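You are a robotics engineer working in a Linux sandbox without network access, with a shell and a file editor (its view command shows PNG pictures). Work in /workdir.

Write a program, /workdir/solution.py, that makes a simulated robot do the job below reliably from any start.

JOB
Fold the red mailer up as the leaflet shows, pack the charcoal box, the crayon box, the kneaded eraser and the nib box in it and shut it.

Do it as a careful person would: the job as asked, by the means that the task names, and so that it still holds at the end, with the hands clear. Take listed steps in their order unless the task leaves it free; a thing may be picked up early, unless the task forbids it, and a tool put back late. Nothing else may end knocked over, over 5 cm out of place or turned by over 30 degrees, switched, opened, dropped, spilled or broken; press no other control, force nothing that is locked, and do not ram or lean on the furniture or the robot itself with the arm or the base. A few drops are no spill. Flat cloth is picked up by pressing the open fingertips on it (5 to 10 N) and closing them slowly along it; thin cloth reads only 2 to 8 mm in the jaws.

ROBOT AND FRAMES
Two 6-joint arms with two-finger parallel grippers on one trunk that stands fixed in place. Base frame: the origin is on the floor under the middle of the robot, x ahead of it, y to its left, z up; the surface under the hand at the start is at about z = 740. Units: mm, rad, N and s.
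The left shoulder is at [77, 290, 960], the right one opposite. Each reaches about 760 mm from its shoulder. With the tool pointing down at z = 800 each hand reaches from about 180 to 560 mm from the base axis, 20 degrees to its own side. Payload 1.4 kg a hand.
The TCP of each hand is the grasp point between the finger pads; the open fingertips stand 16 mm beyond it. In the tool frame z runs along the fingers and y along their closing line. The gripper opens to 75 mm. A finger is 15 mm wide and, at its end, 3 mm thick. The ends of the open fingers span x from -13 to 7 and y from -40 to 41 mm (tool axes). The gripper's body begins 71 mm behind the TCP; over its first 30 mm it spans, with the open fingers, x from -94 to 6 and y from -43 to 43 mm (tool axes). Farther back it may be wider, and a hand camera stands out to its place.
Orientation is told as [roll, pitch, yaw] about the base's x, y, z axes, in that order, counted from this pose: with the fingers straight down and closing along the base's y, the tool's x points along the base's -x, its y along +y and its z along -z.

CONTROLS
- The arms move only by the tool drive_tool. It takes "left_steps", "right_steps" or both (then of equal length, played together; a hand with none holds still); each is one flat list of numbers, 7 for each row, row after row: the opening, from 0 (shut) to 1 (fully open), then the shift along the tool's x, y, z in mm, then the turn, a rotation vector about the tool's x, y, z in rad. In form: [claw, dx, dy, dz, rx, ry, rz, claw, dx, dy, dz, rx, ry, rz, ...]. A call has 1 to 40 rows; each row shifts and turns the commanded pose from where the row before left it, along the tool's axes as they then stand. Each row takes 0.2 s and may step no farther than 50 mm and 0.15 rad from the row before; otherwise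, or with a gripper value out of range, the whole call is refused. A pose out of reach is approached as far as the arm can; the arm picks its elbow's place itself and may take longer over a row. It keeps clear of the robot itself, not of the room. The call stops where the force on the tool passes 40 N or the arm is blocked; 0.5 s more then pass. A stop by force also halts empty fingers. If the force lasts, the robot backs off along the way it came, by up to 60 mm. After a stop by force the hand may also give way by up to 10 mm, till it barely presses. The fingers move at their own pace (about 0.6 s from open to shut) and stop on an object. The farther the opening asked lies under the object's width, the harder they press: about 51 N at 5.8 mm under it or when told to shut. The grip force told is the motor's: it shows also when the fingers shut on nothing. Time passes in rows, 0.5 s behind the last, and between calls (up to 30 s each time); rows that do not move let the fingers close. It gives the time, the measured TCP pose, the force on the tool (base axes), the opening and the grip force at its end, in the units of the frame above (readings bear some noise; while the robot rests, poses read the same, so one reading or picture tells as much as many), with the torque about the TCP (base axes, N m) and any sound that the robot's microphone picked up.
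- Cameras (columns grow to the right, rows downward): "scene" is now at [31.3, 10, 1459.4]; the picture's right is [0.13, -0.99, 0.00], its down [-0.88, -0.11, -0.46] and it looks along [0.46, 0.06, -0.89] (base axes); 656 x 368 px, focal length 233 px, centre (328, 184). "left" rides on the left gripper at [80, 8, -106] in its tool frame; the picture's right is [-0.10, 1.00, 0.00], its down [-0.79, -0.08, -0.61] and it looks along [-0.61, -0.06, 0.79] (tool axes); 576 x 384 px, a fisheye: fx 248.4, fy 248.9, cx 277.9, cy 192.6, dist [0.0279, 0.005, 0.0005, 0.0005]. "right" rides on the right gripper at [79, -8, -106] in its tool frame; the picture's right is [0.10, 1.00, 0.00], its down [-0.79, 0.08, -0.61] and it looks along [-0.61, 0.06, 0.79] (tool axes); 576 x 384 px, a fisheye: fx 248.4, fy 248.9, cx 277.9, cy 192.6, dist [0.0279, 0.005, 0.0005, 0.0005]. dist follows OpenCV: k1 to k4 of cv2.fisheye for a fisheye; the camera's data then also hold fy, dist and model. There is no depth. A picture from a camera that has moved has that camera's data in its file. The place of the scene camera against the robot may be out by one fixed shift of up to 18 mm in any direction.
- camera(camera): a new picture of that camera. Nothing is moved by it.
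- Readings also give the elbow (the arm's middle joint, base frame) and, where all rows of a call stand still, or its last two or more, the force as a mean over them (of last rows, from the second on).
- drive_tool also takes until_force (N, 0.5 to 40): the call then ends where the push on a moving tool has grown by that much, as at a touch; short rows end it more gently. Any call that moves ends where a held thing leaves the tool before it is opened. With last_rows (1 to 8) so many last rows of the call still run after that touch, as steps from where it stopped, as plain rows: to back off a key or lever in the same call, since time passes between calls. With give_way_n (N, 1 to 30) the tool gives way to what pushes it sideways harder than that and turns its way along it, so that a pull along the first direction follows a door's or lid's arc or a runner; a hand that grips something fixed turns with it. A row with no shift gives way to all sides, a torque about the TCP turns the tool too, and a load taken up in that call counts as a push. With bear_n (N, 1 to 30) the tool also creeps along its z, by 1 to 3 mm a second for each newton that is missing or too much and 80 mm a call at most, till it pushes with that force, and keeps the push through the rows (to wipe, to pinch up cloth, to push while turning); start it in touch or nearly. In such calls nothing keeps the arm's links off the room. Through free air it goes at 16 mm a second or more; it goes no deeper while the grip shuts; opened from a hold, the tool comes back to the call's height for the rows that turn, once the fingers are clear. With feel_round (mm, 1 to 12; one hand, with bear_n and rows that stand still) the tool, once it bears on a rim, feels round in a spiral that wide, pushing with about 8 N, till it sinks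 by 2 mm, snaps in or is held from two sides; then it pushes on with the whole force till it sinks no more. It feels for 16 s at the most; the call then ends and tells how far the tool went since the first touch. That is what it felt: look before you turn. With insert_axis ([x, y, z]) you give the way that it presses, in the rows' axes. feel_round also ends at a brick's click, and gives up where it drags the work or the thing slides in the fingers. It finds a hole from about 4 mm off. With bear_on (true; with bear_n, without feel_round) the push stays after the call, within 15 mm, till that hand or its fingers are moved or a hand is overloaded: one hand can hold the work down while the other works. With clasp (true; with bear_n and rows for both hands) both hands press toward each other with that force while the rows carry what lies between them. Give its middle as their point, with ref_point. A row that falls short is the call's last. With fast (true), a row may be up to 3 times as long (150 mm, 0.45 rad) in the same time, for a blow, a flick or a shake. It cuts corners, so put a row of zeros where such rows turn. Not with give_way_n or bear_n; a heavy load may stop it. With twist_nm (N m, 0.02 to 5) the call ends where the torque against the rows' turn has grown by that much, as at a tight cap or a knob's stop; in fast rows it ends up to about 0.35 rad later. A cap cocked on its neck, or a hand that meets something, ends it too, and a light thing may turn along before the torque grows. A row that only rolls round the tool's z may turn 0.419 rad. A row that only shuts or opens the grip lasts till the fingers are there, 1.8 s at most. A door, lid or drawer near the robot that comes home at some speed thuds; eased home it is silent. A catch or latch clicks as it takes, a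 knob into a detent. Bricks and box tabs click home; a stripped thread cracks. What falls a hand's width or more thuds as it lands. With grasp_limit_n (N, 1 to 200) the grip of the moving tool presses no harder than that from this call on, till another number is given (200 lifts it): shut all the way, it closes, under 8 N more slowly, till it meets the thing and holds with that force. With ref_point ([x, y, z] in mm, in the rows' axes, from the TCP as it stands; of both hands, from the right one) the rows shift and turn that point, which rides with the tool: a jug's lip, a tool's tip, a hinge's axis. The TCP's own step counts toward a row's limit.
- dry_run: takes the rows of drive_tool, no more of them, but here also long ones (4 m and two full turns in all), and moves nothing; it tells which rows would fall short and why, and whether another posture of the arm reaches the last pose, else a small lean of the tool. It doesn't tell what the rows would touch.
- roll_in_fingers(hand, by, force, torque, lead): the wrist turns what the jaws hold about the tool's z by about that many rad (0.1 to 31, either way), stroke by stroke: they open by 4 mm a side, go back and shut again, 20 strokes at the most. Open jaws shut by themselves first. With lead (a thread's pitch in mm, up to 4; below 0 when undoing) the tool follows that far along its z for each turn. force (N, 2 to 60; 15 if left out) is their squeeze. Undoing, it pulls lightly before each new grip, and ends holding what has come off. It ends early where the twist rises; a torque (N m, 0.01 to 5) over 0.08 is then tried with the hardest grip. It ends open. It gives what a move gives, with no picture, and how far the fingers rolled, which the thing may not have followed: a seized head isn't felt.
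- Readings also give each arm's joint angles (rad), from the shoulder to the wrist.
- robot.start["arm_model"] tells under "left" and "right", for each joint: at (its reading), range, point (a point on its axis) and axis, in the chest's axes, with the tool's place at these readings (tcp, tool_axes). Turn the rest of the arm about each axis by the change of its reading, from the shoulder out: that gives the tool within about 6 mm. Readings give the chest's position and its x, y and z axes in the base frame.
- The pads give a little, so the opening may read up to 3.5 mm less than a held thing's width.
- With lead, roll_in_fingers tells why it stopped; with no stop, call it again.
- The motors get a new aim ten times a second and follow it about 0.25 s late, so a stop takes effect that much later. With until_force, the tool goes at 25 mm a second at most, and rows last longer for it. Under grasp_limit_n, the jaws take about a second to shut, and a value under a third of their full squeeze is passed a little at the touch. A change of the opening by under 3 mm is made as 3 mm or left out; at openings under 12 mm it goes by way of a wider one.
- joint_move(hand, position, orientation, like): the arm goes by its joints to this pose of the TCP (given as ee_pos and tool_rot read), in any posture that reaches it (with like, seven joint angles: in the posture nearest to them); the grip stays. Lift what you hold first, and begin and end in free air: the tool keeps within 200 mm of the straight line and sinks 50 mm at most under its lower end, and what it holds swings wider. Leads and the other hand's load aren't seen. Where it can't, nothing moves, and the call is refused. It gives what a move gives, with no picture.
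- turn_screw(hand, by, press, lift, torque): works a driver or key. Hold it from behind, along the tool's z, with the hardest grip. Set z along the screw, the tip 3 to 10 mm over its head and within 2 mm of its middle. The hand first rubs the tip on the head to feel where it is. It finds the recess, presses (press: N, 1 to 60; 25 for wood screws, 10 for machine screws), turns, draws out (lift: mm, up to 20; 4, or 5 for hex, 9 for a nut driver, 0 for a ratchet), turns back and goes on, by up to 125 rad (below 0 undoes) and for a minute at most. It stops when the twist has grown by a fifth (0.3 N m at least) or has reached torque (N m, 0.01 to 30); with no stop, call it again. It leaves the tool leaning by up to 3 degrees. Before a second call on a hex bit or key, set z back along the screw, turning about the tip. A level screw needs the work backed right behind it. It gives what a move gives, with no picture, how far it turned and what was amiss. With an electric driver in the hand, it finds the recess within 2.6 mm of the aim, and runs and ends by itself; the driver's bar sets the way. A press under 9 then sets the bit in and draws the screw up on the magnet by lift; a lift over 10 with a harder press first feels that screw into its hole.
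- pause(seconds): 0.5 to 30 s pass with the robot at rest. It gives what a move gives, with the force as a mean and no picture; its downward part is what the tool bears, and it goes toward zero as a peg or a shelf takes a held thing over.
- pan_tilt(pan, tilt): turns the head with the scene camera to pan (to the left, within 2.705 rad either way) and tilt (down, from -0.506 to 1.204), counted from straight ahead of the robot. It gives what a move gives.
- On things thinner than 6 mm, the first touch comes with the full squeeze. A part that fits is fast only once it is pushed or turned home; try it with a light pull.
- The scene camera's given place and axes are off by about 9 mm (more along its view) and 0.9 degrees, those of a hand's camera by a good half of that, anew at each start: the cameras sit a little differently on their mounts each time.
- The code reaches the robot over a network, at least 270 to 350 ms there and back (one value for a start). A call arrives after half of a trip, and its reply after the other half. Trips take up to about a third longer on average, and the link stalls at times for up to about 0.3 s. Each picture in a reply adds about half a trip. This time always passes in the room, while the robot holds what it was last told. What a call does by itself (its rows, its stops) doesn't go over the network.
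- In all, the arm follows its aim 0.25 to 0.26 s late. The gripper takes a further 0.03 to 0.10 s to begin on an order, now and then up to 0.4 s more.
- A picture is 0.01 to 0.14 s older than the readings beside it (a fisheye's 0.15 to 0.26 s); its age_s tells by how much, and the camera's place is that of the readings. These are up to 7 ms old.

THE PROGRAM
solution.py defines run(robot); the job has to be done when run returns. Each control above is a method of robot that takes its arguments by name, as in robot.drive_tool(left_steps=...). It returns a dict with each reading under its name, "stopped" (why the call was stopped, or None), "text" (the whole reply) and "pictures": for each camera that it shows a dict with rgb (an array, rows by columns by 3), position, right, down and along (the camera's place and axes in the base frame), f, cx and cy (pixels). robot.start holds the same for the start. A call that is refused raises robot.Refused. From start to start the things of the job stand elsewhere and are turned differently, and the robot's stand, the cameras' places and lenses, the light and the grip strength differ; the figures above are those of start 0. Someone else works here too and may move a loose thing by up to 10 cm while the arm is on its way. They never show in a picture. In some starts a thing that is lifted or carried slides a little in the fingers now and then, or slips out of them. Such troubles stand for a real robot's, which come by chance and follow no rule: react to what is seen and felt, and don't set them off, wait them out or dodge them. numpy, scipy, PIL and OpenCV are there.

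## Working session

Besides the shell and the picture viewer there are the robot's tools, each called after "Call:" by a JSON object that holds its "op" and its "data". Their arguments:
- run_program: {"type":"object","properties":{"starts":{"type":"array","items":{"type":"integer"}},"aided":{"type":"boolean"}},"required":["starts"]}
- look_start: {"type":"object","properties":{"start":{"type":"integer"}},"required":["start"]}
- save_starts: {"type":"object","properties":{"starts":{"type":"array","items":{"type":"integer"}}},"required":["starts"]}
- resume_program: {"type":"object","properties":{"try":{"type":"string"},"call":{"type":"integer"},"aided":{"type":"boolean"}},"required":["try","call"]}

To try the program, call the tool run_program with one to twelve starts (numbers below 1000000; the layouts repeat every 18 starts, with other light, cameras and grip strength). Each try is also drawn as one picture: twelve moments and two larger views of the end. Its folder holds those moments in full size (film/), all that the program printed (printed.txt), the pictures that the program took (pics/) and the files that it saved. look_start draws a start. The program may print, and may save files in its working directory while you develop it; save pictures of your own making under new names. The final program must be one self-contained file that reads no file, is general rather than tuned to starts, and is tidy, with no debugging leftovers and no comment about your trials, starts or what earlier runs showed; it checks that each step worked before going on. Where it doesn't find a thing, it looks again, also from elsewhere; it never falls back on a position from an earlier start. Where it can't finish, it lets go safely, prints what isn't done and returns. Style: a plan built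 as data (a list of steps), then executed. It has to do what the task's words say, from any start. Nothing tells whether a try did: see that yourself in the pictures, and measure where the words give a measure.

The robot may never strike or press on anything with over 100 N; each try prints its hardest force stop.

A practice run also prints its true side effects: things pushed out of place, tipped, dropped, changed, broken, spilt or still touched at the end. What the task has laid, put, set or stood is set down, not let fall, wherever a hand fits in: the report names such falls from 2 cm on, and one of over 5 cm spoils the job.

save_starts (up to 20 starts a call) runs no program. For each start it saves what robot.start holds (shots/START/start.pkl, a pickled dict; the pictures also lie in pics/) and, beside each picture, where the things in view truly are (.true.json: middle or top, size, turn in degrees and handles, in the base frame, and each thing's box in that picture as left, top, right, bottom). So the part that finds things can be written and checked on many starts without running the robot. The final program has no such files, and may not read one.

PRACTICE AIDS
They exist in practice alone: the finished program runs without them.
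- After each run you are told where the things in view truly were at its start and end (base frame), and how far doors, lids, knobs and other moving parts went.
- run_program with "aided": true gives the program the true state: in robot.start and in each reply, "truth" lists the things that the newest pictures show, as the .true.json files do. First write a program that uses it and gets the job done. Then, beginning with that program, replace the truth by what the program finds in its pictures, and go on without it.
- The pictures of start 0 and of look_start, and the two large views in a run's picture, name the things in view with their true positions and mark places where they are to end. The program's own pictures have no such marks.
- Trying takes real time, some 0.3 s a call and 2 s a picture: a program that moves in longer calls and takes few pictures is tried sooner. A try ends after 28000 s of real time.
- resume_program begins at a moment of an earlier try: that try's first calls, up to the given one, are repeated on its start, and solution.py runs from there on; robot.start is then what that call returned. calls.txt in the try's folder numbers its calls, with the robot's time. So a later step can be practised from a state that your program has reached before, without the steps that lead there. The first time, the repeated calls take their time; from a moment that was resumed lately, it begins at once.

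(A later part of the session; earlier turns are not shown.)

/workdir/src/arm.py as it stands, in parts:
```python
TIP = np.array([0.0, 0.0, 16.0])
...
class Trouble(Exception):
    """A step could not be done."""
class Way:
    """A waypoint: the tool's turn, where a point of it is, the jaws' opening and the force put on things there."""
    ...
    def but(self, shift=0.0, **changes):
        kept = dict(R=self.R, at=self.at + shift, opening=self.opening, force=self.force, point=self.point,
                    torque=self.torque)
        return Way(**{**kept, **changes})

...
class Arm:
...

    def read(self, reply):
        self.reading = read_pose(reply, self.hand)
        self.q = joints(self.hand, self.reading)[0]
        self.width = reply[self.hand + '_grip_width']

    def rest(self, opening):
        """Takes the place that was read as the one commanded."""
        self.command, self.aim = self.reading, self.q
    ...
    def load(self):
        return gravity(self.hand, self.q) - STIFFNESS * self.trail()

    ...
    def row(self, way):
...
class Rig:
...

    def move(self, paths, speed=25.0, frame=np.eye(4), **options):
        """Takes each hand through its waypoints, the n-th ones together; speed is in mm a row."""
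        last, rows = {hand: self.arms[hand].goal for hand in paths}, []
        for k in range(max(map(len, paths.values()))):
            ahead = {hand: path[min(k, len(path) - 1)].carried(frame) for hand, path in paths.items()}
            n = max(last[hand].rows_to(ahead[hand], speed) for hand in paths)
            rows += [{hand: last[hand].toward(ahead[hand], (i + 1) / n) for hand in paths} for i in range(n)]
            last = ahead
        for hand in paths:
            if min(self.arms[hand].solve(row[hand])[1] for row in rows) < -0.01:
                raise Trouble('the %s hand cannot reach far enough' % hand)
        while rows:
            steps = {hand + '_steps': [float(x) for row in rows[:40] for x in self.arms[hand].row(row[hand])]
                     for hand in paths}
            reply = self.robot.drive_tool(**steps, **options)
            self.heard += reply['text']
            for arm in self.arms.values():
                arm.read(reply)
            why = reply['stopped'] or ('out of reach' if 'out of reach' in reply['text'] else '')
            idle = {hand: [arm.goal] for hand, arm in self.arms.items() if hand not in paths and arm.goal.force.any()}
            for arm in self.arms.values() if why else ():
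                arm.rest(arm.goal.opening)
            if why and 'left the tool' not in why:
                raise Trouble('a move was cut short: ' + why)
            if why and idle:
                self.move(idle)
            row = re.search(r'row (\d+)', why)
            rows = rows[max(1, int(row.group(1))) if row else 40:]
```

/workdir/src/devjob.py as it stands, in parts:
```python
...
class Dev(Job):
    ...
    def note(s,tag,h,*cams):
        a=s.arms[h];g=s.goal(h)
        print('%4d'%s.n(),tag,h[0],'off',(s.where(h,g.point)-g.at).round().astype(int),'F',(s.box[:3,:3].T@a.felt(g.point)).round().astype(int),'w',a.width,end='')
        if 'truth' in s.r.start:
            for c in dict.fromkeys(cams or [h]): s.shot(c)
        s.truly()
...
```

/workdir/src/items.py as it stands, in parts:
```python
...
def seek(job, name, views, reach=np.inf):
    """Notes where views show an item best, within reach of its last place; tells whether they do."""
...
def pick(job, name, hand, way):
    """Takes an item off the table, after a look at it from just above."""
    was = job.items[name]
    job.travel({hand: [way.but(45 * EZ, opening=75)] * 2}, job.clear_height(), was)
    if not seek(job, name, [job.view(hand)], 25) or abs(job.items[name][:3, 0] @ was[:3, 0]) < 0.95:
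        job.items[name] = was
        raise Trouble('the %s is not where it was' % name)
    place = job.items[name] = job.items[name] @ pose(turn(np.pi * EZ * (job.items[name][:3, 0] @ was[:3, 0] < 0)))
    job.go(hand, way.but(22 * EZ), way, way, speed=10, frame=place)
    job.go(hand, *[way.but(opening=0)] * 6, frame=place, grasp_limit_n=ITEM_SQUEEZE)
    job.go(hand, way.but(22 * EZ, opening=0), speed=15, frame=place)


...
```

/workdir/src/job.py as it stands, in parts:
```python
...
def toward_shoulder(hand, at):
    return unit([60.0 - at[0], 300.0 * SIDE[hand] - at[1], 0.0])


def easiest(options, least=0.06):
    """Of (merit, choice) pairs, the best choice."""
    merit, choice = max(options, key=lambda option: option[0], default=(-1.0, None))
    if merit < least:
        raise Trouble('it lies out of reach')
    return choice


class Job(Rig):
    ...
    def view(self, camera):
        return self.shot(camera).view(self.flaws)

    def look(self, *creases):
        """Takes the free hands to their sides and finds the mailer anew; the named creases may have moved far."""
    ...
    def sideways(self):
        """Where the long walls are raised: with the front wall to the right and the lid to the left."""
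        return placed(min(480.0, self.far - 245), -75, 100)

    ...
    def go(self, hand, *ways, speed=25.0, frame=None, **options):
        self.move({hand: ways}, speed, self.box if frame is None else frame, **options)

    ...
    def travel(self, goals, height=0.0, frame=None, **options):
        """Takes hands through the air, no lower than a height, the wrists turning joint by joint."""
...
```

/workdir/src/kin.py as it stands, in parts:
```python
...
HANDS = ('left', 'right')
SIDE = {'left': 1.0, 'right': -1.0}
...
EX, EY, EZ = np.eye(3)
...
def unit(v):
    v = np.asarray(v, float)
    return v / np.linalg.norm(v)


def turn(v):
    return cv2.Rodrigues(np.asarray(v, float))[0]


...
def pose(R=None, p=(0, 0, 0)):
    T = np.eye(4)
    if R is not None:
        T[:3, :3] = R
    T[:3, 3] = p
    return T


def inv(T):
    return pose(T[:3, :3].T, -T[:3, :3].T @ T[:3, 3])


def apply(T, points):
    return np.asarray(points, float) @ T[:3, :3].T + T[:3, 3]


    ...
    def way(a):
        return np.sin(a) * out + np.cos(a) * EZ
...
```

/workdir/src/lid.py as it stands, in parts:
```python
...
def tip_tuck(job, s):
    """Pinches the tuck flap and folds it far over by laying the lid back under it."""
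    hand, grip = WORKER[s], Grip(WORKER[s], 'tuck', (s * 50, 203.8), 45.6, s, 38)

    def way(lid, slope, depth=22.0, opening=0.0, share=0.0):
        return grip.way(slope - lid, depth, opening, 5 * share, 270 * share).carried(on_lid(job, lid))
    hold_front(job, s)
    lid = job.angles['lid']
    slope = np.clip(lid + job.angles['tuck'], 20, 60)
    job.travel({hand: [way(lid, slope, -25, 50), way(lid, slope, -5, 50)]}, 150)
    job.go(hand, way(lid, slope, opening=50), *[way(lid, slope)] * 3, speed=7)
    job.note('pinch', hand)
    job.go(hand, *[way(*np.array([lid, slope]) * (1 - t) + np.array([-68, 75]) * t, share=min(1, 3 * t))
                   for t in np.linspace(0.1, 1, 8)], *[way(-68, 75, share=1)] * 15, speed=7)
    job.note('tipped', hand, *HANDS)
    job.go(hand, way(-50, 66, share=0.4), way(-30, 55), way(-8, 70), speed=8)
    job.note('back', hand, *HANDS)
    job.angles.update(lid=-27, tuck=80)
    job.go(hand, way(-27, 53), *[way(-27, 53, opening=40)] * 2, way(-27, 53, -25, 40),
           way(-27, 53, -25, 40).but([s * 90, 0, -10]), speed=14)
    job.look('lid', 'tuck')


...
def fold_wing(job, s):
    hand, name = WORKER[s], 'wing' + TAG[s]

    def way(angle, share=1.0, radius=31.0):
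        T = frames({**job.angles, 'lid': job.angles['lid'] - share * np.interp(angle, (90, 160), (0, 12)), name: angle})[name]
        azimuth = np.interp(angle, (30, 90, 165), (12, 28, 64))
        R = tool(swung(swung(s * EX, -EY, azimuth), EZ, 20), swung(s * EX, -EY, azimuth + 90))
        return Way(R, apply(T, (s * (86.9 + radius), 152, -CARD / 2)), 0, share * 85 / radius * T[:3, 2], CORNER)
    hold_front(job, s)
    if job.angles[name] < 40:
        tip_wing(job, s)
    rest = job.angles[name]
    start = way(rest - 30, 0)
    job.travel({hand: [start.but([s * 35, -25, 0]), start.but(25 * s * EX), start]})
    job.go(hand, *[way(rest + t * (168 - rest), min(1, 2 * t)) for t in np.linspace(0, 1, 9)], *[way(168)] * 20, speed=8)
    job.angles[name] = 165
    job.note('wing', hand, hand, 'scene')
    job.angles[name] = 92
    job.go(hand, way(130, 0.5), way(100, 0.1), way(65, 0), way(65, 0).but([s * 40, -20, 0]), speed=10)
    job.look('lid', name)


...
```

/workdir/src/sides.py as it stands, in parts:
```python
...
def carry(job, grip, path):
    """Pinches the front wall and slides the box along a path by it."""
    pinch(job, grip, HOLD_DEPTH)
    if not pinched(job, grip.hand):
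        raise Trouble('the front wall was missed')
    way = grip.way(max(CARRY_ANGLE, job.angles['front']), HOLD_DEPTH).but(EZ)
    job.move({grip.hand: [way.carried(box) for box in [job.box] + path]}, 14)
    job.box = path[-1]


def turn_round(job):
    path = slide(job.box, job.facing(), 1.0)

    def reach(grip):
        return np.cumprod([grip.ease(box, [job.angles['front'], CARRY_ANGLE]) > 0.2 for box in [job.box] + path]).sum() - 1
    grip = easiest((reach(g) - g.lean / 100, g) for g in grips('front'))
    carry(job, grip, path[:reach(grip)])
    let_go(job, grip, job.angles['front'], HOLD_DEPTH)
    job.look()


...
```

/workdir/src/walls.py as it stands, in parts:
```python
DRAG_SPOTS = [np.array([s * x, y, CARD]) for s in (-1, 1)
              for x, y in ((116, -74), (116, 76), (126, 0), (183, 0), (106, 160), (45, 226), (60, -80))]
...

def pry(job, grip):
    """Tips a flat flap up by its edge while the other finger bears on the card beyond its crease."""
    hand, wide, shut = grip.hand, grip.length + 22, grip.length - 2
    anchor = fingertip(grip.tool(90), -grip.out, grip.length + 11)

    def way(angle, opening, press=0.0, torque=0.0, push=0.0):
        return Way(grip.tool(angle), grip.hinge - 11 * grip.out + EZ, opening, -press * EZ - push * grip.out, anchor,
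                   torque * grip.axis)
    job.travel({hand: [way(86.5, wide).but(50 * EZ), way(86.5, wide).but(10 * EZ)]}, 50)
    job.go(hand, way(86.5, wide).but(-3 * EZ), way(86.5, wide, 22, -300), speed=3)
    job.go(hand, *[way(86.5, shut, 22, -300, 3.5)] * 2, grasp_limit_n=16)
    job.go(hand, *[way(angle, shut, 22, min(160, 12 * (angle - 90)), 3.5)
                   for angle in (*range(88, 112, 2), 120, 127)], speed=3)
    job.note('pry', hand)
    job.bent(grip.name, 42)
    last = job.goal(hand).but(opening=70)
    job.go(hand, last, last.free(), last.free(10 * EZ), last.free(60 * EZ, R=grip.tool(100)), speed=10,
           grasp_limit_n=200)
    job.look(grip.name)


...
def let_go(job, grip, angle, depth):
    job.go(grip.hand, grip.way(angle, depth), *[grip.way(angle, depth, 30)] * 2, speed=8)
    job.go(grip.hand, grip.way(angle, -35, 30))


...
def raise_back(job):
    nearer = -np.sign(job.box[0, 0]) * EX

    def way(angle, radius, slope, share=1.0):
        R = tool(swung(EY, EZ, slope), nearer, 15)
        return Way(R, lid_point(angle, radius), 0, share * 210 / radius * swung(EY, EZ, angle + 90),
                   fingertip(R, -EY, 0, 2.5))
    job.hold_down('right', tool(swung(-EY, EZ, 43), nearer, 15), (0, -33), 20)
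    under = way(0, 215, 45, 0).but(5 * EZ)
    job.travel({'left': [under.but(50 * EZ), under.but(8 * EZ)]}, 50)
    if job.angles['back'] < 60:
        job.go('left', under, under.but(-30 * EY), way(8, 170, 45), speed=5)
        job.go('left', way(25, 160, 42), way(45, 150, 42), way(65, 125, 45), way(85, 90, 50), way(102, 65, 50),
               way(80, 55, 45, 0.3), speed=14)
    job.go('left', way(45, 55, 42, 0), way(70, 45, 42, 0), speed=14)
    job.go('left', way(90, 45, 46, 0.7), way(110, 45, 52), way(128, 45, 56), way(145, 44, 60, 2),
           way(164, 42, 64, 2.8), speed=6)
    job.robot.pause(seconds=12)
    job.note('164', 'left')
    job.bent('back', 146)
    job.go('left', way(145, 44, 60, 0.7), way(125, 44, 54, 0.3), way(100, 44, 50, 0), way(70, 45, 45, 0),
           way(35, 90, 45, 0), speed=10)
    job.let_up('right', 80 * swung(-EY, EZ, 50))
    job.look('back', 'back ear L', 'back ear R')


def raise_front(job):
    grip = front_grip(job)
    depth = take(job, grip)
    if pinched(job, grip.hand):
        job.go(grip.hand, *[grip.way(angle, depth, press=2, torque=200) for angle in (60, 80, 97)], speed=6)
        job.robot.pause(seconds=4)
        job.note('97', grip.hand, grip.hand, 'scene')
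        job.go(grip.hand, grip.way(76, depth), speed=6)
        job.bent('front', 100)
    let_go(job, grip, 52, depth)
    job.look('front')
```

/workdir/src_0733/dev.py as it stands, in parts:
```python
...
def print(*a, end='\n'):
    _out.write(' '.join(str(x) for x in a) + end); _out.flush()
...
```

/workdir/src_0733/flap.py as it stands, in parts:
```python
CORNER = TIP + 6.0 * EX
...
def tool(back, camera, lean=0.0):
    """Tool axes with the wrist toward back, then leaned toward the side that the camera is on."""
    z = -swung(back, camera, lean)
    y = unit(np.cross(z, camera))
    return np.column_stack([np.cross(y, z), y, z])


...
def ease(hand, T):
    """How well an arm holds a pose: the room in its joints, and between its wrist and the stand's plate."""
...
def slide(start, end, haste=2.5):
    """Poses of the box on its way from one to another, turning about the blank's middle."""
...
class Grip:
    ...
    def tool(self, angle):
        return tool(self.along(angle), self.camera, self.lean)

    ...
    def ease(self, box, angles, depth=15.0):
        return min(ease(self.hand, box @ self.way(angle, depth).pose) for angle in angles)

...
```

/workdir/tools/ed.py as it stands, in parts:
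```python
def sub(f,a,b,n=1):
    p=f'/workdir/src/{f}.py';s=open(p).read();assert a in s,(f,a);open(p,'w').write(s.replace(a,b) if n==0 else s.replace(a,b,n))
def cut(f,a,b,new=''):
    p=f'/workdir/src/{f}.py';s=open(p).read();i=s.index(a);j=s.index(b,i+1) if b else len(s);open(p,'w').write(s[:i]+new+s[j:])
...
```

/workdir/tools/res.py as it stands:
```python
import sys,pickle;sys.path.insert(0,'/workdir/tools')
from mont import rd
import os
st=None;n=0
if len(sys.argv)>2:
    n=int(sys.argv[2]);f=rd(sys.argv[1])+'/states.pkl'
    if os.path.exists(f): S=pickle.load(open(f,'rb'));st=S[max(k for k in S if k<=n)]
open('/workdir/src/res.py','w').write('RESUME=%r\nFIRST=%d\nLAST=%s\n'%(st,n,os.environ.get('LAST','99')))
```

```bash
cd /workdir && cat src/survey.py src/calib.py src/shape.py src/dev.py src/devjob.py src/res.py tools/check.py tools/ed.py
```

```text
SCENE_SPREAD = np.array([0.012, 0.012, 0.012, 12.0, 12.0, 14.0])


def find_leaflet(view):
    """How far ahead the foot of the white leaflet stands, or None."""
    grid = table_grid(SURVEY_XS, SURVEY_YS[np.abs(SURVEY_YS) < 370], 0)
    clear = view.at(view.clear, grid) > 0.99
    grey = view.at(view.rgb, grid).min(2)
    white = (clear & (grey > 1.55 * np.median(grey[clear]))).astype(np.uint8)
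    count, _, boxes, _ = cv2.connectedComponentsWithStats(cv2.morphologyEx(white, cv2.MORPH_OPEN, disc(1)))
    return min((SURVEY_XS[top] for _, top, wide, _, _ in boxes[1:] if wide > 35 and SURVEY_XS[top] > 500), default=None)


def fit_flat(view, box, windows):
    """The flat blank's pose in a camera's axes and the weights of that measurement, or None."""
    (points, ways), seen = FLAT_EDGES, inv(view.camera) @ box
    for window in windows:
        pixels, normals = edge_normals(view.picture, apply(seen, points), ways @ seen[:3, :3].T)
        found, good = view.red_ends(pixels, normals, window)
        if good.sum() < 60:
            return None

        def miss(x):
            at = project(with_lens(view.picture, x[6:]), apply(twist(x) @ seen, points[good]))
            return ((at - found[good]) * normals[good]).sum(1)
        for _ in range(4):
            r, J = slopes(miss, np.zeros(9), [1e-5] * 3 + [1e-3] * 6)
            w = 1 / (1 + (r * 8 / window) ** 2)
            H = (J.T * w) @ J
            seen = twist(-np.linalg.solve(H[:6, :6] + 1e-3 * np.eye(6), (J.T * w)[:6] @ r)) @ seen
    if (np.abs(r) < 1.0).sum() < max(60, 0.7 * good.sum()):
        return None
    spread = np.linalg.inv(H + 1e-6 * np.eye(9)) * 0.3 ** 2 + np.diag([1.1e-3] * 3 + [0.3] * 3 + [0.01] * 3) ** 2
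    return seen, np.linalg.cholesky(np.linalg.inv(spread)).T


def calibrate(sightings, box):
    """Fits the arms' and cameras' flaws, and the blank's place, to sightings of the flat blank."""
    n = len(FLAW_MEAN)
    mean = np.r_[FLAW_MEAN, FLAW_MEAN, np.zeros(6), place_of(box)]
    spread = np.r_[FLAW_SPREAD, FLAW_SPREAD, SCENE_SPREAD, 40, 40, 0.1]
    spans = {'left': np.arange(n), 'right': np.arange(n, 2 * n), 'scene': np.arange(2 * n, 2 * n + 6)}
    x = mean.copy()
    for tolerance in (1e9, 1e9, 200, 60, 60):
        H, g, misses = np.diag(spread ** -2.0), (x - mean) / spread ** 2, []
        for shot, seen, weights in sightings:
            def miss(y):
                off = inv(shot.camera(y)) @ on_table(*y[-3:]) @ inv(seen)
                return weights @ np.r_[rotvec(off[:3, :3]), off[:3, 3], y[30:33] if shot.name in HANDS else (0, 0, 0)]
            at = np.r_[spans[shot.name], -3, -2, -1]
            r, J = slopes(miss, x[at], spread[at] * 1e-2)
            H[np.ix_(at, at)] += J.T @ J / (1 + r @ r / tolerance)
            g[at] += J.T @ r / (1 + r @ r / tolerance)
            misses.append(np.linalg.norm(r))
        x = x - np.linalg.solve(H, g)
    return {name: x[at] for name, at in spans.items()}, on_table(*x[-3:]), np.array(misses)


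def viewpoints(job, hand, count):
    """Poses over the table from which pictures of the blank tell most about where the fingertips truly go."""
    chance, edges = np.random.default_rng(0), apply(job.box, FLAT_EDGES[0])
    options, wanted, known = [], 0.0, np.eye(30)
    for _ in range(900):
        at = chance.uniform((280, -90, 55), (min(600, job.far - 90), 300, 130)) * (1, SIDE[hand], 1) + TABLE * EZ
        heading, tilt, lean = chance.uniform((0, -45, -25), (360, 45, 45))
        camera = swung(EX, EY, heading)
        way = Way(tool(swung(EZ, np.cross(EZ, camera), tilt), camera, lean), at, 0)
        if ease(hand, way.pose) < 0.25:
            continue
        body, q = np.vstack(arm_parts(hand, way.pose, 0)), joints(hand, way.pose)[0]
        if body[:, 2].min() < TABLE + 48 or body[:, 0].max() > job.far - 25 or (body[:, 1] * SIDE[hand]).min() < -230:
            continue
        load = gravity(hand, q)

        def moved(y):
            T = true_pose(hand, FLAW_MEAN[:30] + y * FLAW_SPREAD[:30], q, load)
            off = inv(way.pose) @ T @ twist(y[24:] * FLAW_SPREAD[24:30])
            return np.r_[apply(T, TIP), cv2.Rodrigues(off[:3, :3])[0].ravel() / 0.002, off[:3, 3] / 0.5]
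        J = slopes(moved, np.zeros(30), np.full(30, 0.01))[1]
        wanted = wanted + J[:3].T @ J[:3]
        u, v = project(job.robot.start['pictures'][hand], apply(inv(way.pose @ job.arms[hand].mount), edges)).T
        if ((np.abs(u - 278) < 235) & (v > 15) & (v < 150 + 1.3 * np.abs(u - 278)) & (v < 340)).mean() > 0.55:
            options.append((J[3:].T @ J[3:], q, way))
    chosen = []
    for _ in range(min(count, len(options))):
        chosen.append(options.pop(np.argmin([np.trace(np.linalg.solve(known + o[0], wanted)) for o in options])))
        known = known + chosen[-1][0]
    q = job.arms[hand].q
    while chosen:
        _, q, way = chosen.pop(np.argmin([np.abs(o[1] - q).sum() for o in chosen]))
        yield way


def survey(job):
    """Finds the blank and the leaflet, with the hands out of the head's view."""
    job.stand_aside()
    for pan, tilt in ((0.0, 1.05), (0.15, 1.15), (-0.15, 0.9)):
        job.robot.pan_tilt(pan=pan, tilt=tilt)
        shot = job.shot('scene')
        view = shot.view(job.flaws)
        (job.box, match), job.far = find_mailer(view, on_table(400, 0, 0), job.angles, range(0, 360, 4)), find_leaflet(view)
        if match > 0.55 and job.far is not None:
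            return shot
    raise Trouble('the flat mailer and its leaflet are not to be seen')


def measure_arms(job):
    """Uses the flat blank as a target to learn where the hands and cameras truly are."""
    shots = [survey(job)]
    for hand in HANDS:
        for way in viewpoints(job, hand, 13):
            job.travel({hand: [way] * 3}, 75, np.eye(4))
            shots.append(job.shot(hand))
        job.stand_aside(hand)
    shots.append(job.shot('scene'))
    for rough in (True, False):
        plain, sightings = {name: np.r_[flaws[:30], 0 * flaws[30:]] for name, flaws in job.flaws.items()}, []
        for shot in shots:
            view = shot.view(plain)
            fit = fit_flat(view, find_mailer(view, job.box, job.angles, range(-12, 13, 3))[0] if rough else job.box,
                           (12, 6, 3, 3) if shot.name in HANDS else (4, 3, 3))
            sightings += [(shot, *fit)] if fit else []
        job.flaws, job.box, misses = calibrate(sightings, job.box)
    job.tell(len(sightings), misses.round(1), place_of(job.box), job.far)
    good = [shot.name for (shot, _, _), miss in zip(sightings, misses) if miss < 10]
    if min(map(good.count, HANDS)) < 9 or good.count('scene') < 2:
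        raise Trouble('the blank was not seen well, or did not lie still')
    for hand, arm in job.arms.items():
        arm.flaws = job.flaws[hand]
        arm.goal = arm.here(arm.goal.opening)
    job.views = [shots[-1].view(job.flaws)]
LINK_MASS = np.array([1.5, 1.0, 0.45, 0.4, 0.6])
STIFFNESS = np.array([80.0, 80.0, 80.0, 10.0, 10.0, 10.0])
FLAWS = {'zero': (np.zeros(6), [0.015, 0.012, 0.012, 0.04, 0.04, 0.02]),
         'sag': (0.053 / STIFFNESS, 0.012 / STIFFNESS),
         'play': (np.array([2.2, 2.2, 2.2, 1.3, 1.3, 1.3]) * 1e-3, [6e-4] * 6),
         'stand': (np.zeros(6), [0.005, 0.005, 0.005, 6, 6, 3]),
         'mount': (np.zeros(6), [0.008, 0.008, 0.008, 4, 4, 4]),
         'lens': (np.zeros(3), [1.5, 1.5, 1.0])}
FLAW_MEAN, FLAW_SPREAD = [np.concatenate([v[i] for v in FLAWS.values()]) for i in (0, 1)]


def twist(x):
    return pose(turn(x[:3]), x[3:6])


def gravity(hand, q):
    """The torque (N m) that the arm's own weight puts on each joint."""
    T, axes, at = chain(hand, q)
    centres = np.array([(at[1] + at[2]) / 2, (at[2] + at[3]) / 2, 0.2 * at[3] + 0.8 * at[4],
                        at[4] + 20 * T[:3, 2], at[4] + 75 * T[:3, 2] + 8 * T[:3, 0]])
    load = np.triu(np.ones((6, 5)), -1) * LINK_MASS
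    lever = load @ centres - load.sum(1)[:, None] * at
    return 9.81e-3 * (axes[:, 1] * lever[:, 0] - axes[:, 0] * lever[:, 1])


def true_pose(hand, flaws, q, load):
    """Where the tool truly is when the motors read q and the joints bear this load."""
    middle = pose(None, (400, 0, TABLE))
    return (middle @ twist(flaws[18:24]) @ inv(middle)
            @ forward(hand, q + flaws[:6] + flaws[6:12] * load + flaws[12:18] * np.tanh(load / 0.05)))
def block(xs, ys, zs):
    return np.array([(x, y, z) for x in xs for y in ys for z in zs], float)


def rod(a, b, radius):
    u = unit(np.cross(b - a, [0.3, 0.5, 0.1]))
    v = np.cross(unit(b - a), u)
    return np.array([end + radius * (np.cos(t) * u + np.sin(t) * v)
                     for end in (a, b) for t in np.arange(8) * np.pi / 4])


def hand_parts(hand, width):
    """The hand as the corners of convex parts, in tool axes."""
    cuts = [(16, -6, 7, 2.5), (0, -17, 7.5, 4), (-24, -38, 9, 10), (-36, -55, 9.5, 15), (-47, -94, 10, 20),
            (-64, -94, 10, 24)]
    parts = [np.vstack([block((x0, x1), (s * width / 2, s * (width / 2 + thick)), [z]) for z, x0, x1, thick in pair])
             for s in (-1, 1) for pair in zip(cuts, cuts[1:])]
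    y = 8 * SIDE[hand]
    return parts + [block((-94, 10), (-43, 43), (-82, -55)), block((-94, -70), (-18, 18), (-112, -82)),
                    rod(np.array([-44, 0, -82]), np.array([-44, 0, -195]), 31),
                    block((-20, 72), (y - 8, y + 8), (-126, -114)), block((68, 100), (y - 15, y + 15), (-136, -104))]


def arm_parts(hand, T, width):
    """The hand, wrist and arm as convex parts in the base frame."""
    _, axes, at = chain(hand, joints(hand, T)[0])
    out = SIDE[hand] * axes[4]
    return [apply(T, part) for part in hand_parts(hand, width)] + [
        rod(at[4] + 25 * out, at[4] + 90 * out, 32), rod(at[3] - 36 * axes[3], at[3] + 36 * axes[3], 36),
        rod(at[3], at[4] + 60 * out, 30), rod(at[2], at[3], 68), rod(at[1], at[2], 60)]
import pickle as _pk


class Logged:
    def __init__(self, robot):
        self.r = robot; self.start = robot.start; self.Refused = robot.Refused
        self.log = [('start', {}, self._slim(robot.start))]; self.notes = []; self.states = {}

    def _slim(self, r):
        r = dict(r)
        r['pictures'] = {c: {k: v for k, v in p.items() if k != 'rgb'} for c, p in r.get('pictures', {}).items()}
        return r

    def __getattr__(self, name):
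        def f(**kw):
            try:
                r = getattr(self.r, name)(**kw)
            except self.Refused as e:
                self.log.append((name, kw, {'refused': str(e), 'pictures': {}}))
                raise
            self.log.append((name, kw, self._slim(r)))
            return r
        return f

    def note(self, *a):
        self.notes.append((len(self.log) - 1,) + a)

    def dump(self):
        _pk.dump((self.log, self.notes), open('log.pkl', 'wb')); _pk.dump(self.states, open('states.pkl', 'wb'))


_out = open('out.txt', 'w')


def print(*a, end='\n'):
    _out.write(' '.join(str(x) for x in a) + end); _out.flush()
np.set_printoptions(suppress=True, linewidth=200)
import traceback,time as _time
SHORT={'front wall':'front','back wall':'back','lid':'lid','lid tuck flap':'tuck','tuck flap':'tuck'}
for _t,_n in (('L','left'),('R','right')):
    SHORT.update({_n+' '+k:v+' '+_t for k,v in {'front ear':'front ear','back ear':'back ear','outer wall':'outer','wall top':'top','inner wall':'inner','lid wing':'wing'}.items()})
class Dev(Job):
    def __init__(s,robot):
        Job.__init__(s,robot); s.r=robot; s.off=None; s.true=None; s.ang={}; s.things={}; s.fresh=set(); s.shots=[]; s.looks=[]; s.step=0; s.told={}
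        if RESUME:
            st=_pk.loads(RESUME)
            for h,d in st.pop('arms').items(): d['goal']=Way(*d['goal']);s.arms[h].__dict__.update(d)
            s.__dict__.update(st)
    def n(s): return FIRST+len(s.r.log)-1
    def tell(s,*a): print('   ',*a)
    def begin(s,step):
        s.step=PLAN.index(step);s.r.states[s.n()]=s.state()
        print('==',s.n(),step.name,'t=%d'%[l[2]['time_s'] for l in s.r.log if 'time_s' in l[2]][-1])
    def state(s):
        st={k:v for k,v in s.__dict__.items() if k not in('r','robot','arms','views','shots','looks','heard')}
        st['arms']={h:dict(a.__dict__,goal=(a.goal.R,a.goal.at,a.goal.opening,a.goal.force,a.goal.point,a.goal.torque)) for h,a in s.arms.items()}
        return _pk.dumps(st)
    def move(s,*a,**k):
        n=len(s.heard)
        try: Job.move(s,*a,**k)
        finally:
            ex=[l for l in s.heard[n:].replace('time_s','\ntime_s').split('\n') if l and not l.startswith(('left_','right_','left joints','right joints','chest','head','time'))]
            if ex: print('%4d TEXT'%s.n(),ex)
            s.r.states[s.n()]=s.state()
    def shot(s,c):
        x=Job.shot(s,c);s.shots.append((s.n(),dict(x.__dict__,picture=dict(x.picture,rgb=cv2.imencode('.png',x.picture['rgb'])[1]))))
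        for t in s.r.log[-1][2].get('truth',[]):
            if t['name']=='red mailer': s.true=on_table(*t['centre'][:2],np.radians(t['yaw'])); s.m=t
            elif 'now' in t: n=SHORT.get(t['name'][11:],t['name'][11:]);s.ang[n]=t['now'];s.fresh.add(n)
            elif 'centre' in t and 'yaw' in t: s.things[t['name']]=on_table(*t['centre'][:2],np.radians(t['yaw']))
        return x
    def truly(s):
        if s.true is None: return print()
        if s.off is None: s.off=s.box@inv(s.true)
        new={k:v for k,v in s.ang.items() if abs(v-s.told.get(k,0))>2.5};s.told.update(new)
        print(' | true',(place_of(inv(s.box)@s.off@s.true)*[1,1,57.3]).round().astype(int),'z %d tilt %d'%(s.m['centre'][2]-741,s.m['tilt']) if s.m['tilt'] else '',{k:round(v) for k,v in new.items()} or '')
    def note(s,tag,h,*cams):
        a=s.arms[h];g=s.goal(h)
        print('%4d'%s.n(),tag,h[0],'off',(s.where(h,g.point)-g.at).round().astype(int),'F',(s.box[:3,:3].T@a.felt(g.point)).round().astype(int),'w',a.width,end='')
        if 'truth' in s.r.start:
            for c in dict.fromkeys(cams or [h]): s.shot(c)
        s.truly()
    def look(s,*creases):
        s.fresh=set();before=(s.box.copy(),dict(s.angles));s.share=-1
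        try: Job.look(s,*creases)
        finally:
            s.looks.append((s.n(),len(s.views),before,creases,s.box.copy(),dict(s.angles),{k:s.ang[k] for k in s.fresh}))
            print('%4d look q %.2f moved'%(s.n(),s.share),(place_of(inv(before[0])@s.box)*[1,1,57.3]).round().astype(int),{k:round(s.angles[k]) for k in s.angles if k in creases or abs(s.angles[k]-before[1][k])>2.5} or '',
                  *['ERR %s %+d'%(k,s.angles[k]-s.ang[k]) for k in s.fresh if k in (*WATCHED,*creases) and abs(s.angles[k]-s.ang[k])>4],end='');s.truly()
            s.r.states[s.n()]=s.state()
def run(robot):
    robot=Logged(robot);job=Dev(robot)
    try:
        if RESUME: job.look()
        for step in PLAN[job.step:LAST]:
            if not carry_out(job,step): print('FAILED',step.name);back_off(job);break
        else: print('DONE')
    except Exception: print(traceback.format_exc()[-1200:])
    finally:
        print('cpu',round(_time.process_time()));robot.dump();_pk.dump((job.shots,job.looks,job.flaws,job.off),open('shots.pkl','wb'))
RESUME=None
FIRST=0
LAST=99
import sys;sys.path.insert(0,'/workdir/tools')
from view import *
import traceback
os.chdir('/tmp');g={};exec(compile(open('/workdir/solution.py').read(),'/workdir/solution.py','exec'),g);g['print']=lambda *a,**k:None
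from layouts import L,foot
from data import truth
ST=int(sys.argv[1]);m=Mock(g,ST);x=g['Job'](m);rows={h:[] for h in x.arms}
_ap=g['arm_parts']
def thin(h,T,w):
    at=g['chain'](h,g['joints'](h,T)[0])[2];return _ap(h,T,w)[:-2]+[g['rod'](at[2],at[3],45),g['rod'](at[1],at[2],45)]
g['arm_parts']=thin
orig=g['Arm'].row;total=[0];shots=[]
def row(a,w):
    r=orig(a,w);rows[a.hand].append((w.pose,w.opening,min(a.solve(w)[1],g['joints'](a.hand,a.command)[1]),a.command));return r
g['Arm'].row=row
def drive(**kw):
    n=max(map(len,rows.values()));best=(99,-1,-1);st=(99,-1,-1);low=(999,-1);room=9;far=0;total[0]+=n*.2+.9
    S={k:v for k,v in slabs(g,x.box,x.angles).items() if x.angles['back']<=70 or k not in('lid','tuck','wing L','wing R')};names=list(S);card=((99,0,0),'');lid=((99,0,0),'')
    U={k:v for k,v in slabs(g,x.box,{**x.angles,'back':90,'tuck':max(15,x.angles['tuck'])}).items() if k in('lid','tuck','wing L','wing R')} if x.angles['back']>70 else {}
    for k in list(range(0,n,3))+[n-1]:
        P={};C={}
        for h,a in x.arms.items():
            T,o,r,c=rows[h][k] if rows[h] else (a.goal.pose,a.goal.opening,9,a.command);C[h]=g['arm_parts'](h,c,o);P[h]=g['arm_parts'](h,T,o);room=min(room,r)
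            if rows[h]:
                st=min(st,closest(P[h][:-1],[STAND],99),closest(C[h][:-1],[STAND],99));low=min([low]+[(p[:,2].min()-740,i) for i,p in enumerate(P[h]) if i not in(0,5,1,6)])
                Q=np.vstack(P[h]);far=max(far,(Q[:,0]-.15*(Q[:,2]-740)).max())
        card=min([card]+[(closest([p for i,p in enumerate(P[h]) if i not in(0,1,5,6)],list(S.values()),99),h+' row %d/%d'%(k,n)) for h in rows])
        if U: lid=min([lid]+[(closest([p+1e3*(i in(0,1,5,6)) for i,p in enumerate(P[h])],list(U.values()),99),h+' row %d/%d'%(k,n)) for h in rows])
        best=min(best,closest(P['left'],P['right'],99),closest(C['left'],C['right'],99))
    m.n+=1
    if card[0][0]<(5 if card[0][1] in(0,3) else 14): print(m.n,'card',card[1],'%.0f'%card[0][0],[n for i,n in enumerate(NAMES) if i not in(0,1,5,6)][card[0][1]],names[card[0][2]],[s.name for s in traceback.extract_stack() if 'solution' in s.filename][:2])
    if lid[0][0]<15: print(m.n,'LID',lid[1],'%.0f'%lid[0][0],NAMES[lid[0][1]],list(U)[lid[0][2]],[s.name for s in traceback.extract_stack() if 'solution' in s.filename][:2])
    if best[0]<20 or st[0]<20 or low[0]<8 or room<.08 or far>x.far-8:
        f=[s for s in traceback.extract_stack() if 'solution' in s.filename and s.name not in('move','go','travel','main')]
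        print(m.n,'/'.join(s.name+':%d'%s.lineno for s in f),[h for h in rows if rows[h]],'arms %.0f %s %s'%(best[0],NAMES[best[1]],NAMES[best[2]]),'stand %.0f %s'%(st[0],NAMES[st[1]]),'low %.0f %s'%(low[0],NAMES[low[1]]),'room %.2f'%room,'far %d'%(far-x.far))
    r={'text':'left_ click','stopped':None}
    for h,a in x.arms.items():
        T=g['forward'](h,a.aim);rows[h].clear()
        r.update({h+'_ee_pos':T[:3,3],h+'_tool_rot':g['Rot'].from_matrix(T[:3,:3]@g['DOWN']).as_euler('xyz'),h+'_grip_width':max(2,a.goal.opening),h+'_force':[0,0,0],h+'_grasp_force':0})
    m.log.append((0,0,r));return r
m.drive_tool=drive;m.pause=lambda **k:None
x.note=x.tell=x.begin=lambda *a:None
x.look=lambda *a:x.home(*[h for h in g['HANDS'] if h!=x.holder]);x.view=lambda c:None;g['seek']=lambda *a:True;g['holds']=lambda *a:True
T={}
for f in glob.glob(f'/workdir/shots/{ST}/pics/*true.json'):
    t=json.load(open(f));T.update(truth(g,t if isinstance(t,list) else t['things'],np.eye(4))['things'])
x.items={n:T[n] for n in g['ITEMS']};x.box=g['on_table'](*L[ST][:2],np.radians(L[ST][2]));x.far=float(os.environ.get('FAR',foot[ST]));x.stand_aside()
try:
    for step in g['PLAN'][1:int(os.environ.get('LAST',99))]:
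        for _ in range(step.tries):
            if not step.done(x): step.act(x)
        if not step.done(x): print('NOT DONE',step.name)
    print('ok',m.n,'calls %.0f s'%total[0])
except g['Trouble'] as e: print('call',m.n+1,e,step.name,{h:a.aim.round(2) for h,a in x.arms.items()},[s.name+':%d'%s.lineno for s in traceback.extract_tb(e.__traceback__)][1:-1])
def sub(f,a,b,n=1):
    p=f'/workdir/src/{f}.py';s=open(p).read();assert a in s,(f,a);open(p,'w').write(s.replace(a,b) if n==0 else s.replace(a,b,n))
def cut(f,a,b,new=''):
    p=f'/workdir/src/{f}.py';s=open(p).read();i=s.index(a);j=s.index(b,i+1) if b else len(s);open(p,'w').write(s[:i]+new+s[j:])
def add(f,t): open(f'/workdir/src/{f}.py','a').write(t)
```

```bash
cd /workdir && cp -r src src_0810 && cat > /tmp/e.py <<'EOF'
import sys;sys.path.insert(0,'/workdir/tools')
from ed import *
cut('walls','DRAG_SPOTS','def pry(','''NOOKS = {'front ear': ((146, -56, 0), (0.7, -0.7, 0)), 'back ear': ((146, 56, 0), (0.7, 0.7, 0)),
         'wing': ((88, 202, 0), (0.8, 0.6, 0))}


def pusher(job, hand, nook, s, path):
    """A fingertip in a nook of the blank's outline: its ease at each pose of a path, its ways in, along and out."""
    at, out = np.array(NOOKS[nook]) * (s, 1, 1)
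    spots = [apply(job.box, at + 22 * out), *[apply(box, at) for box in [job.box] + path], apply(path[-1], at + 15 * out)]
    options = []
    for heading, lean in product((0, -45, 45, -90, 90), (0, 35)):
        ways = [Way(tool(EZ, turn(np.radians(heading) * EZ) @ toward_shoulder(hand, spot), lean), spot - 2.5 * EZ, 0,
                    point=CORNER if lean else TIP) for spot in spots]
        room = min(0.35, *[ease(hand, way.pose) - (way.at[0] < job.near) for way in ways])
        options.append((room - lean / 500 - abs(heading) / 3000, ways))
    return max(options, key=lambda option: option[0])


def best_push(job):
    """The ways of two fingertips, in opposite nooks, that take the blank farthest, and where it then lies."""
    path = slide(job.box, job.sideways())
    while path:
        options = []
        for other, s, hands in product(('back ear', 'wing'), (-1, 1), (HANDS, HANDS[::-1])):
            across = SIDE[hands[0]] * unit(np.multiply(NOOKS['front ear'][0], (s, 1, 1)) - np.multiply(NOOKS[other][0], (-s, 1, 1)))
            if min(box[1, :3] @ across for box in [job.box] + path) > 0.5:
                rooms, ways = zip(pusher(job, hands[0], 'front ear', s, path), pusher(job, hands[1], other, -s, path))
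                options.append((min(rooms), dict(zip(hands, ways))))
        with suppress(Trouble):
            return easiest(options, 0.12), path[-1]
        path.pop()
    raise Trouble('the mailer lies out of reach')


def push_round(job):
    """Slides and turns the flat blank between two fingertips that run on the table."""
    paths, end = best_push(job)
    job.travel({hand: [ways[0].but(50 * EZ), ways[0].but(12 * EZ)] for hand, ways in paths.items()}, 60, np.eye(4))
    job.move({hand: [ways[0].but(4 * EZ), *ways[:-1], ways[-2]] for hand, ways in paths.items()}, 12)
    job.box = end
    job.note('pushed', 'left')
    job.note('pushed', 'right')
    job.move({hand: [ways[-1], ways[-1].but(10 * EZ), ways[-1].but(60 * EZ)] for hand, ways in paths.items()}, 14)


''')
sub('walls',"    job.look(grip.name)\n","")
sub('walls',"""    job.go(hand, *[way(86.5, shut, 22, -300, 3.5)] * 2, grasp_limit_n=16)
    job.go(hand, *[way(angle, shut, 22, min(160, 12 * (angle - 90)), 3.5)
""","""    job.go(hand, *[way(86.5, shut, 22, -300, 3.5)] * 2, grasp_limit_n=16)
    job.note('closed', hand)
    job.go(hand, *[way(angle, shut, 22, min(160, 12 * (angle - 90)), 3.5)
""")
sub('walls',"""    job.go('left', way(45, 55, 42, 0), way(70, 45, 42, 0), speed=14)
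    job.go('left', way(90, 45, 46, 0.7), way(110, 45, 52), way(128, 45, 56), way(145, 44, 60, 2),
           way(164, 42, 64, 2.8), speed=6)
""","""    job.go('left', way(40, 58, 42, 0), way(20, 46, 42, 0), way(35, 41, 42, 0), speed=14)
    job.note('under', 'left', 'scene')
    job.go('left', way(55, 41, 42, 0), way(72, 42, 42, 0.2), way(90, 43, 46, 0.7), way(110, 43, 52), speed=6)
    job.note('110', 'left', 'scene')
    job.go('left', way(128, 43, 56), way(145, 43, 60, 2), way(164, 42, 64, 2.8), speed=6)
""")
sub('walls',"    job.look('back', 'back ear L', 'back ear R')\n","")
sub('walls',"    let_go(job, grip, 52, depth)\n    job.look('front')\n","    let_go(job, grip, 52, depth)\n")
sub('sides',"HOLD_DEPTH)\n    job.look()\n","HOLD_DEPTH)\n")
sub('sides',"        turn_round(job)\n","        turn_round(job)\n        job.look()\n")
sub('sides',"speed=10)\n    job.look(name)\n","speed=10)\n")
sub('lid',"speed=14)\n    job.look('lid', 'tuck')\n","speed=14)\n")
sub('lid',"    job.look('lid', name)\n","")
sub('lid',"    job.look('lid', 'tuck')\n","")
sub('items',"""    if not seek(job, name, [job.view(hand)], 25) or abs(job.items[name][:3, 0] @ was[:3, 0]) < 0.95:
        job.items[name] = was
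        raise Trouble('the %s is not where it was' % name)
    place = job.items[name] = job.items[name] @ pose(turn(np.pi * EZ * (job.items[name][:3, 0] @ was[:3, 0] < 0)))
""","""    if not seek(job, name, [job.view(hand)], 130):
        seek(job, name, [job.view('scene')], 130)
    moved = inv(was) @ job.items[name]
    if np.linalg.norm(moved[:3, 3]) > 20 or abs(moved[0, 0]) < 0.95:
        raise Trouble('the %s is not where it was' % name)
    place = job.items[name] = job.items[name] @ pose(turn(np.pi * EZ * (moved[0, 0] < 0)))
""")
sub('arm',"""            steps = {hand + '_steps': [float(x) for row in rows[:40] for x in self.arms[hand].row(row[hand])]
                     for hand in paths}
            reply = self.robot.drive_tool(**steps, **options)
            self.heard += reply['text']
            for arm in self.arms.values():
                arm.read(reply)
""","""            steps = {hand + '_steps': [float(x) for row in rows[:40] for x in self.arms[hand].row(row[hand])]
                     for hand in paths}
            reply = self.read(self.robot.drive_tool(**steps, **options))
""")
sub('arm',"""    def move(self, paths,""","""    def read(self, reply):
        self.heard += reply['text']
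        for arm in self.arms.values():
            arm.read(reply)
        return reply

    def move(self, paths,""")
EOF
python /tmp/e.py; grep -n "out of reach" runs/076_start8/out.txt | cut -c1-700 | head; cat tools/layouts.py | head -30
```

```text
14:  72 TEXT ["right hand out of reach, approached as far as the arm can: row 35 (row 35: the arm would meet the robot's body; short by 8.0 mm and 0.052 rad)"]
15:slide the mailer round: a move was cut short: out of reach
28:<run_path>.Trouble: a move was cut short: out of reach
30:  75 TEXT ["right hand out of reach, approached as far as the arm can: row 5 (row 5: the arm would meet the robot's body; short by 7.0 mm and 0.017 rad)"]
33:  82 TEXT ["right hand out of reach, approached as far as the arm can: row 30 (row 30: the arm would meet the robot's body; short by 7.0 mm and 0.035 rad)", 'stops so far: 1, the hardest at 40 N', 'stopped in row 31 (left hand): the force on the tool passed its limit at 40 N (the readings are from after the stop); the commanded pose is now the measured one']
L=[(362,-55,70),(377,3,-87),(465,150,-43),(354,-79,-129),(486,-78,139),(476,15,-107),(442,-68,85),(399,-32,93),(409,67,111),(460,33,-61),(431,23,-73),(428,-80,-77),(432,-74,-63),(410,-9,-172),(431,-78,-97),(316,-28,-79),(329,-65,-67),(464,122,-80)]
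foot=[640,725,710,655,780,705,700,710,620,800,710,730,680,680,680,600,670,655]
```

```bash
cd /workdir && python - <<'EOF'
import pickle
log,_=pickle.load(open('runs/076_start8/log.pkl','rb'))
for i in range(70,84):
    n,kw,r=log[i]
    print(i,n,{k:len(v)//7 for k,v in kw.items() if 'steps' in k},r.get('time_s'),r.get('right_ee_pos'),r.get('left_ee_pos'),[l[:90] for l in r['text'].split('\n') if 'reach' in l])
EOF
```

```text
70 camera {} None None None []
71 drive_tool {'left_steps': 16, 'right_steps': 16} 177.3 [512.5, -14.4, 772.0] [291.6, 136.8, 777.3] []
72 drive_tool {'left_steps': 40, 'right_steps': 40} 185.4 [362.3, -225.4, 754.8] [446.1, 24.3, 767.4] ['right hand out of reach, approached as far as the arm can: row 35 (row 35: the arm would m']
73 drive_tool {'left_steps': 9} 188.2 [362.3, -225.2, 754.9] [422.8, 35.1, 789.9] []
74 drive_tool {'left_steps': 12} 191.6 [362.2, -225.2, 754.9] [349.2, 315.7, 906.2] []
75 drive_tool {'right_steps': 9} 193.6 [352.4, -231.9, 755.6] [349.2, 315.7, 906.1] ['right hand out of reach, approached as far as the arm can: row 5 (row 5: the arm would mee']
76 drive_tool {'right_steps': 13} 197.1 [329.1, -299.6, 893.8] [349.2, 315.8, 906.1] []
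77 drive_tool {'left_steps': 7} 199.4 [329.1, -299.6, 893.8] [351.0, 305.0, 917.3] []
78 camera {} None None None []
79 camera {} None None None []
80 camera {} None None None []
81 drive_tool {'left_steps': 16, 'right_steps': 16} 227.7 [455.0, -15.4, 759.5] [293.8, 134.6, 777.2] []
82 drive_tool {'left_steps': 40, 'right_steps': 40} 235.1 [410.4, -203.6, 760.3] [411.4, 31.7, 766.1] ['right hand out of reach, approached as far as the arm can: row 30 (row 30: the arm would m']
83 drive_tool {'left_steps': 9} 238.0 [410.6, -203.9, 760.6] [386.6, 33.8, 802.0] []
```

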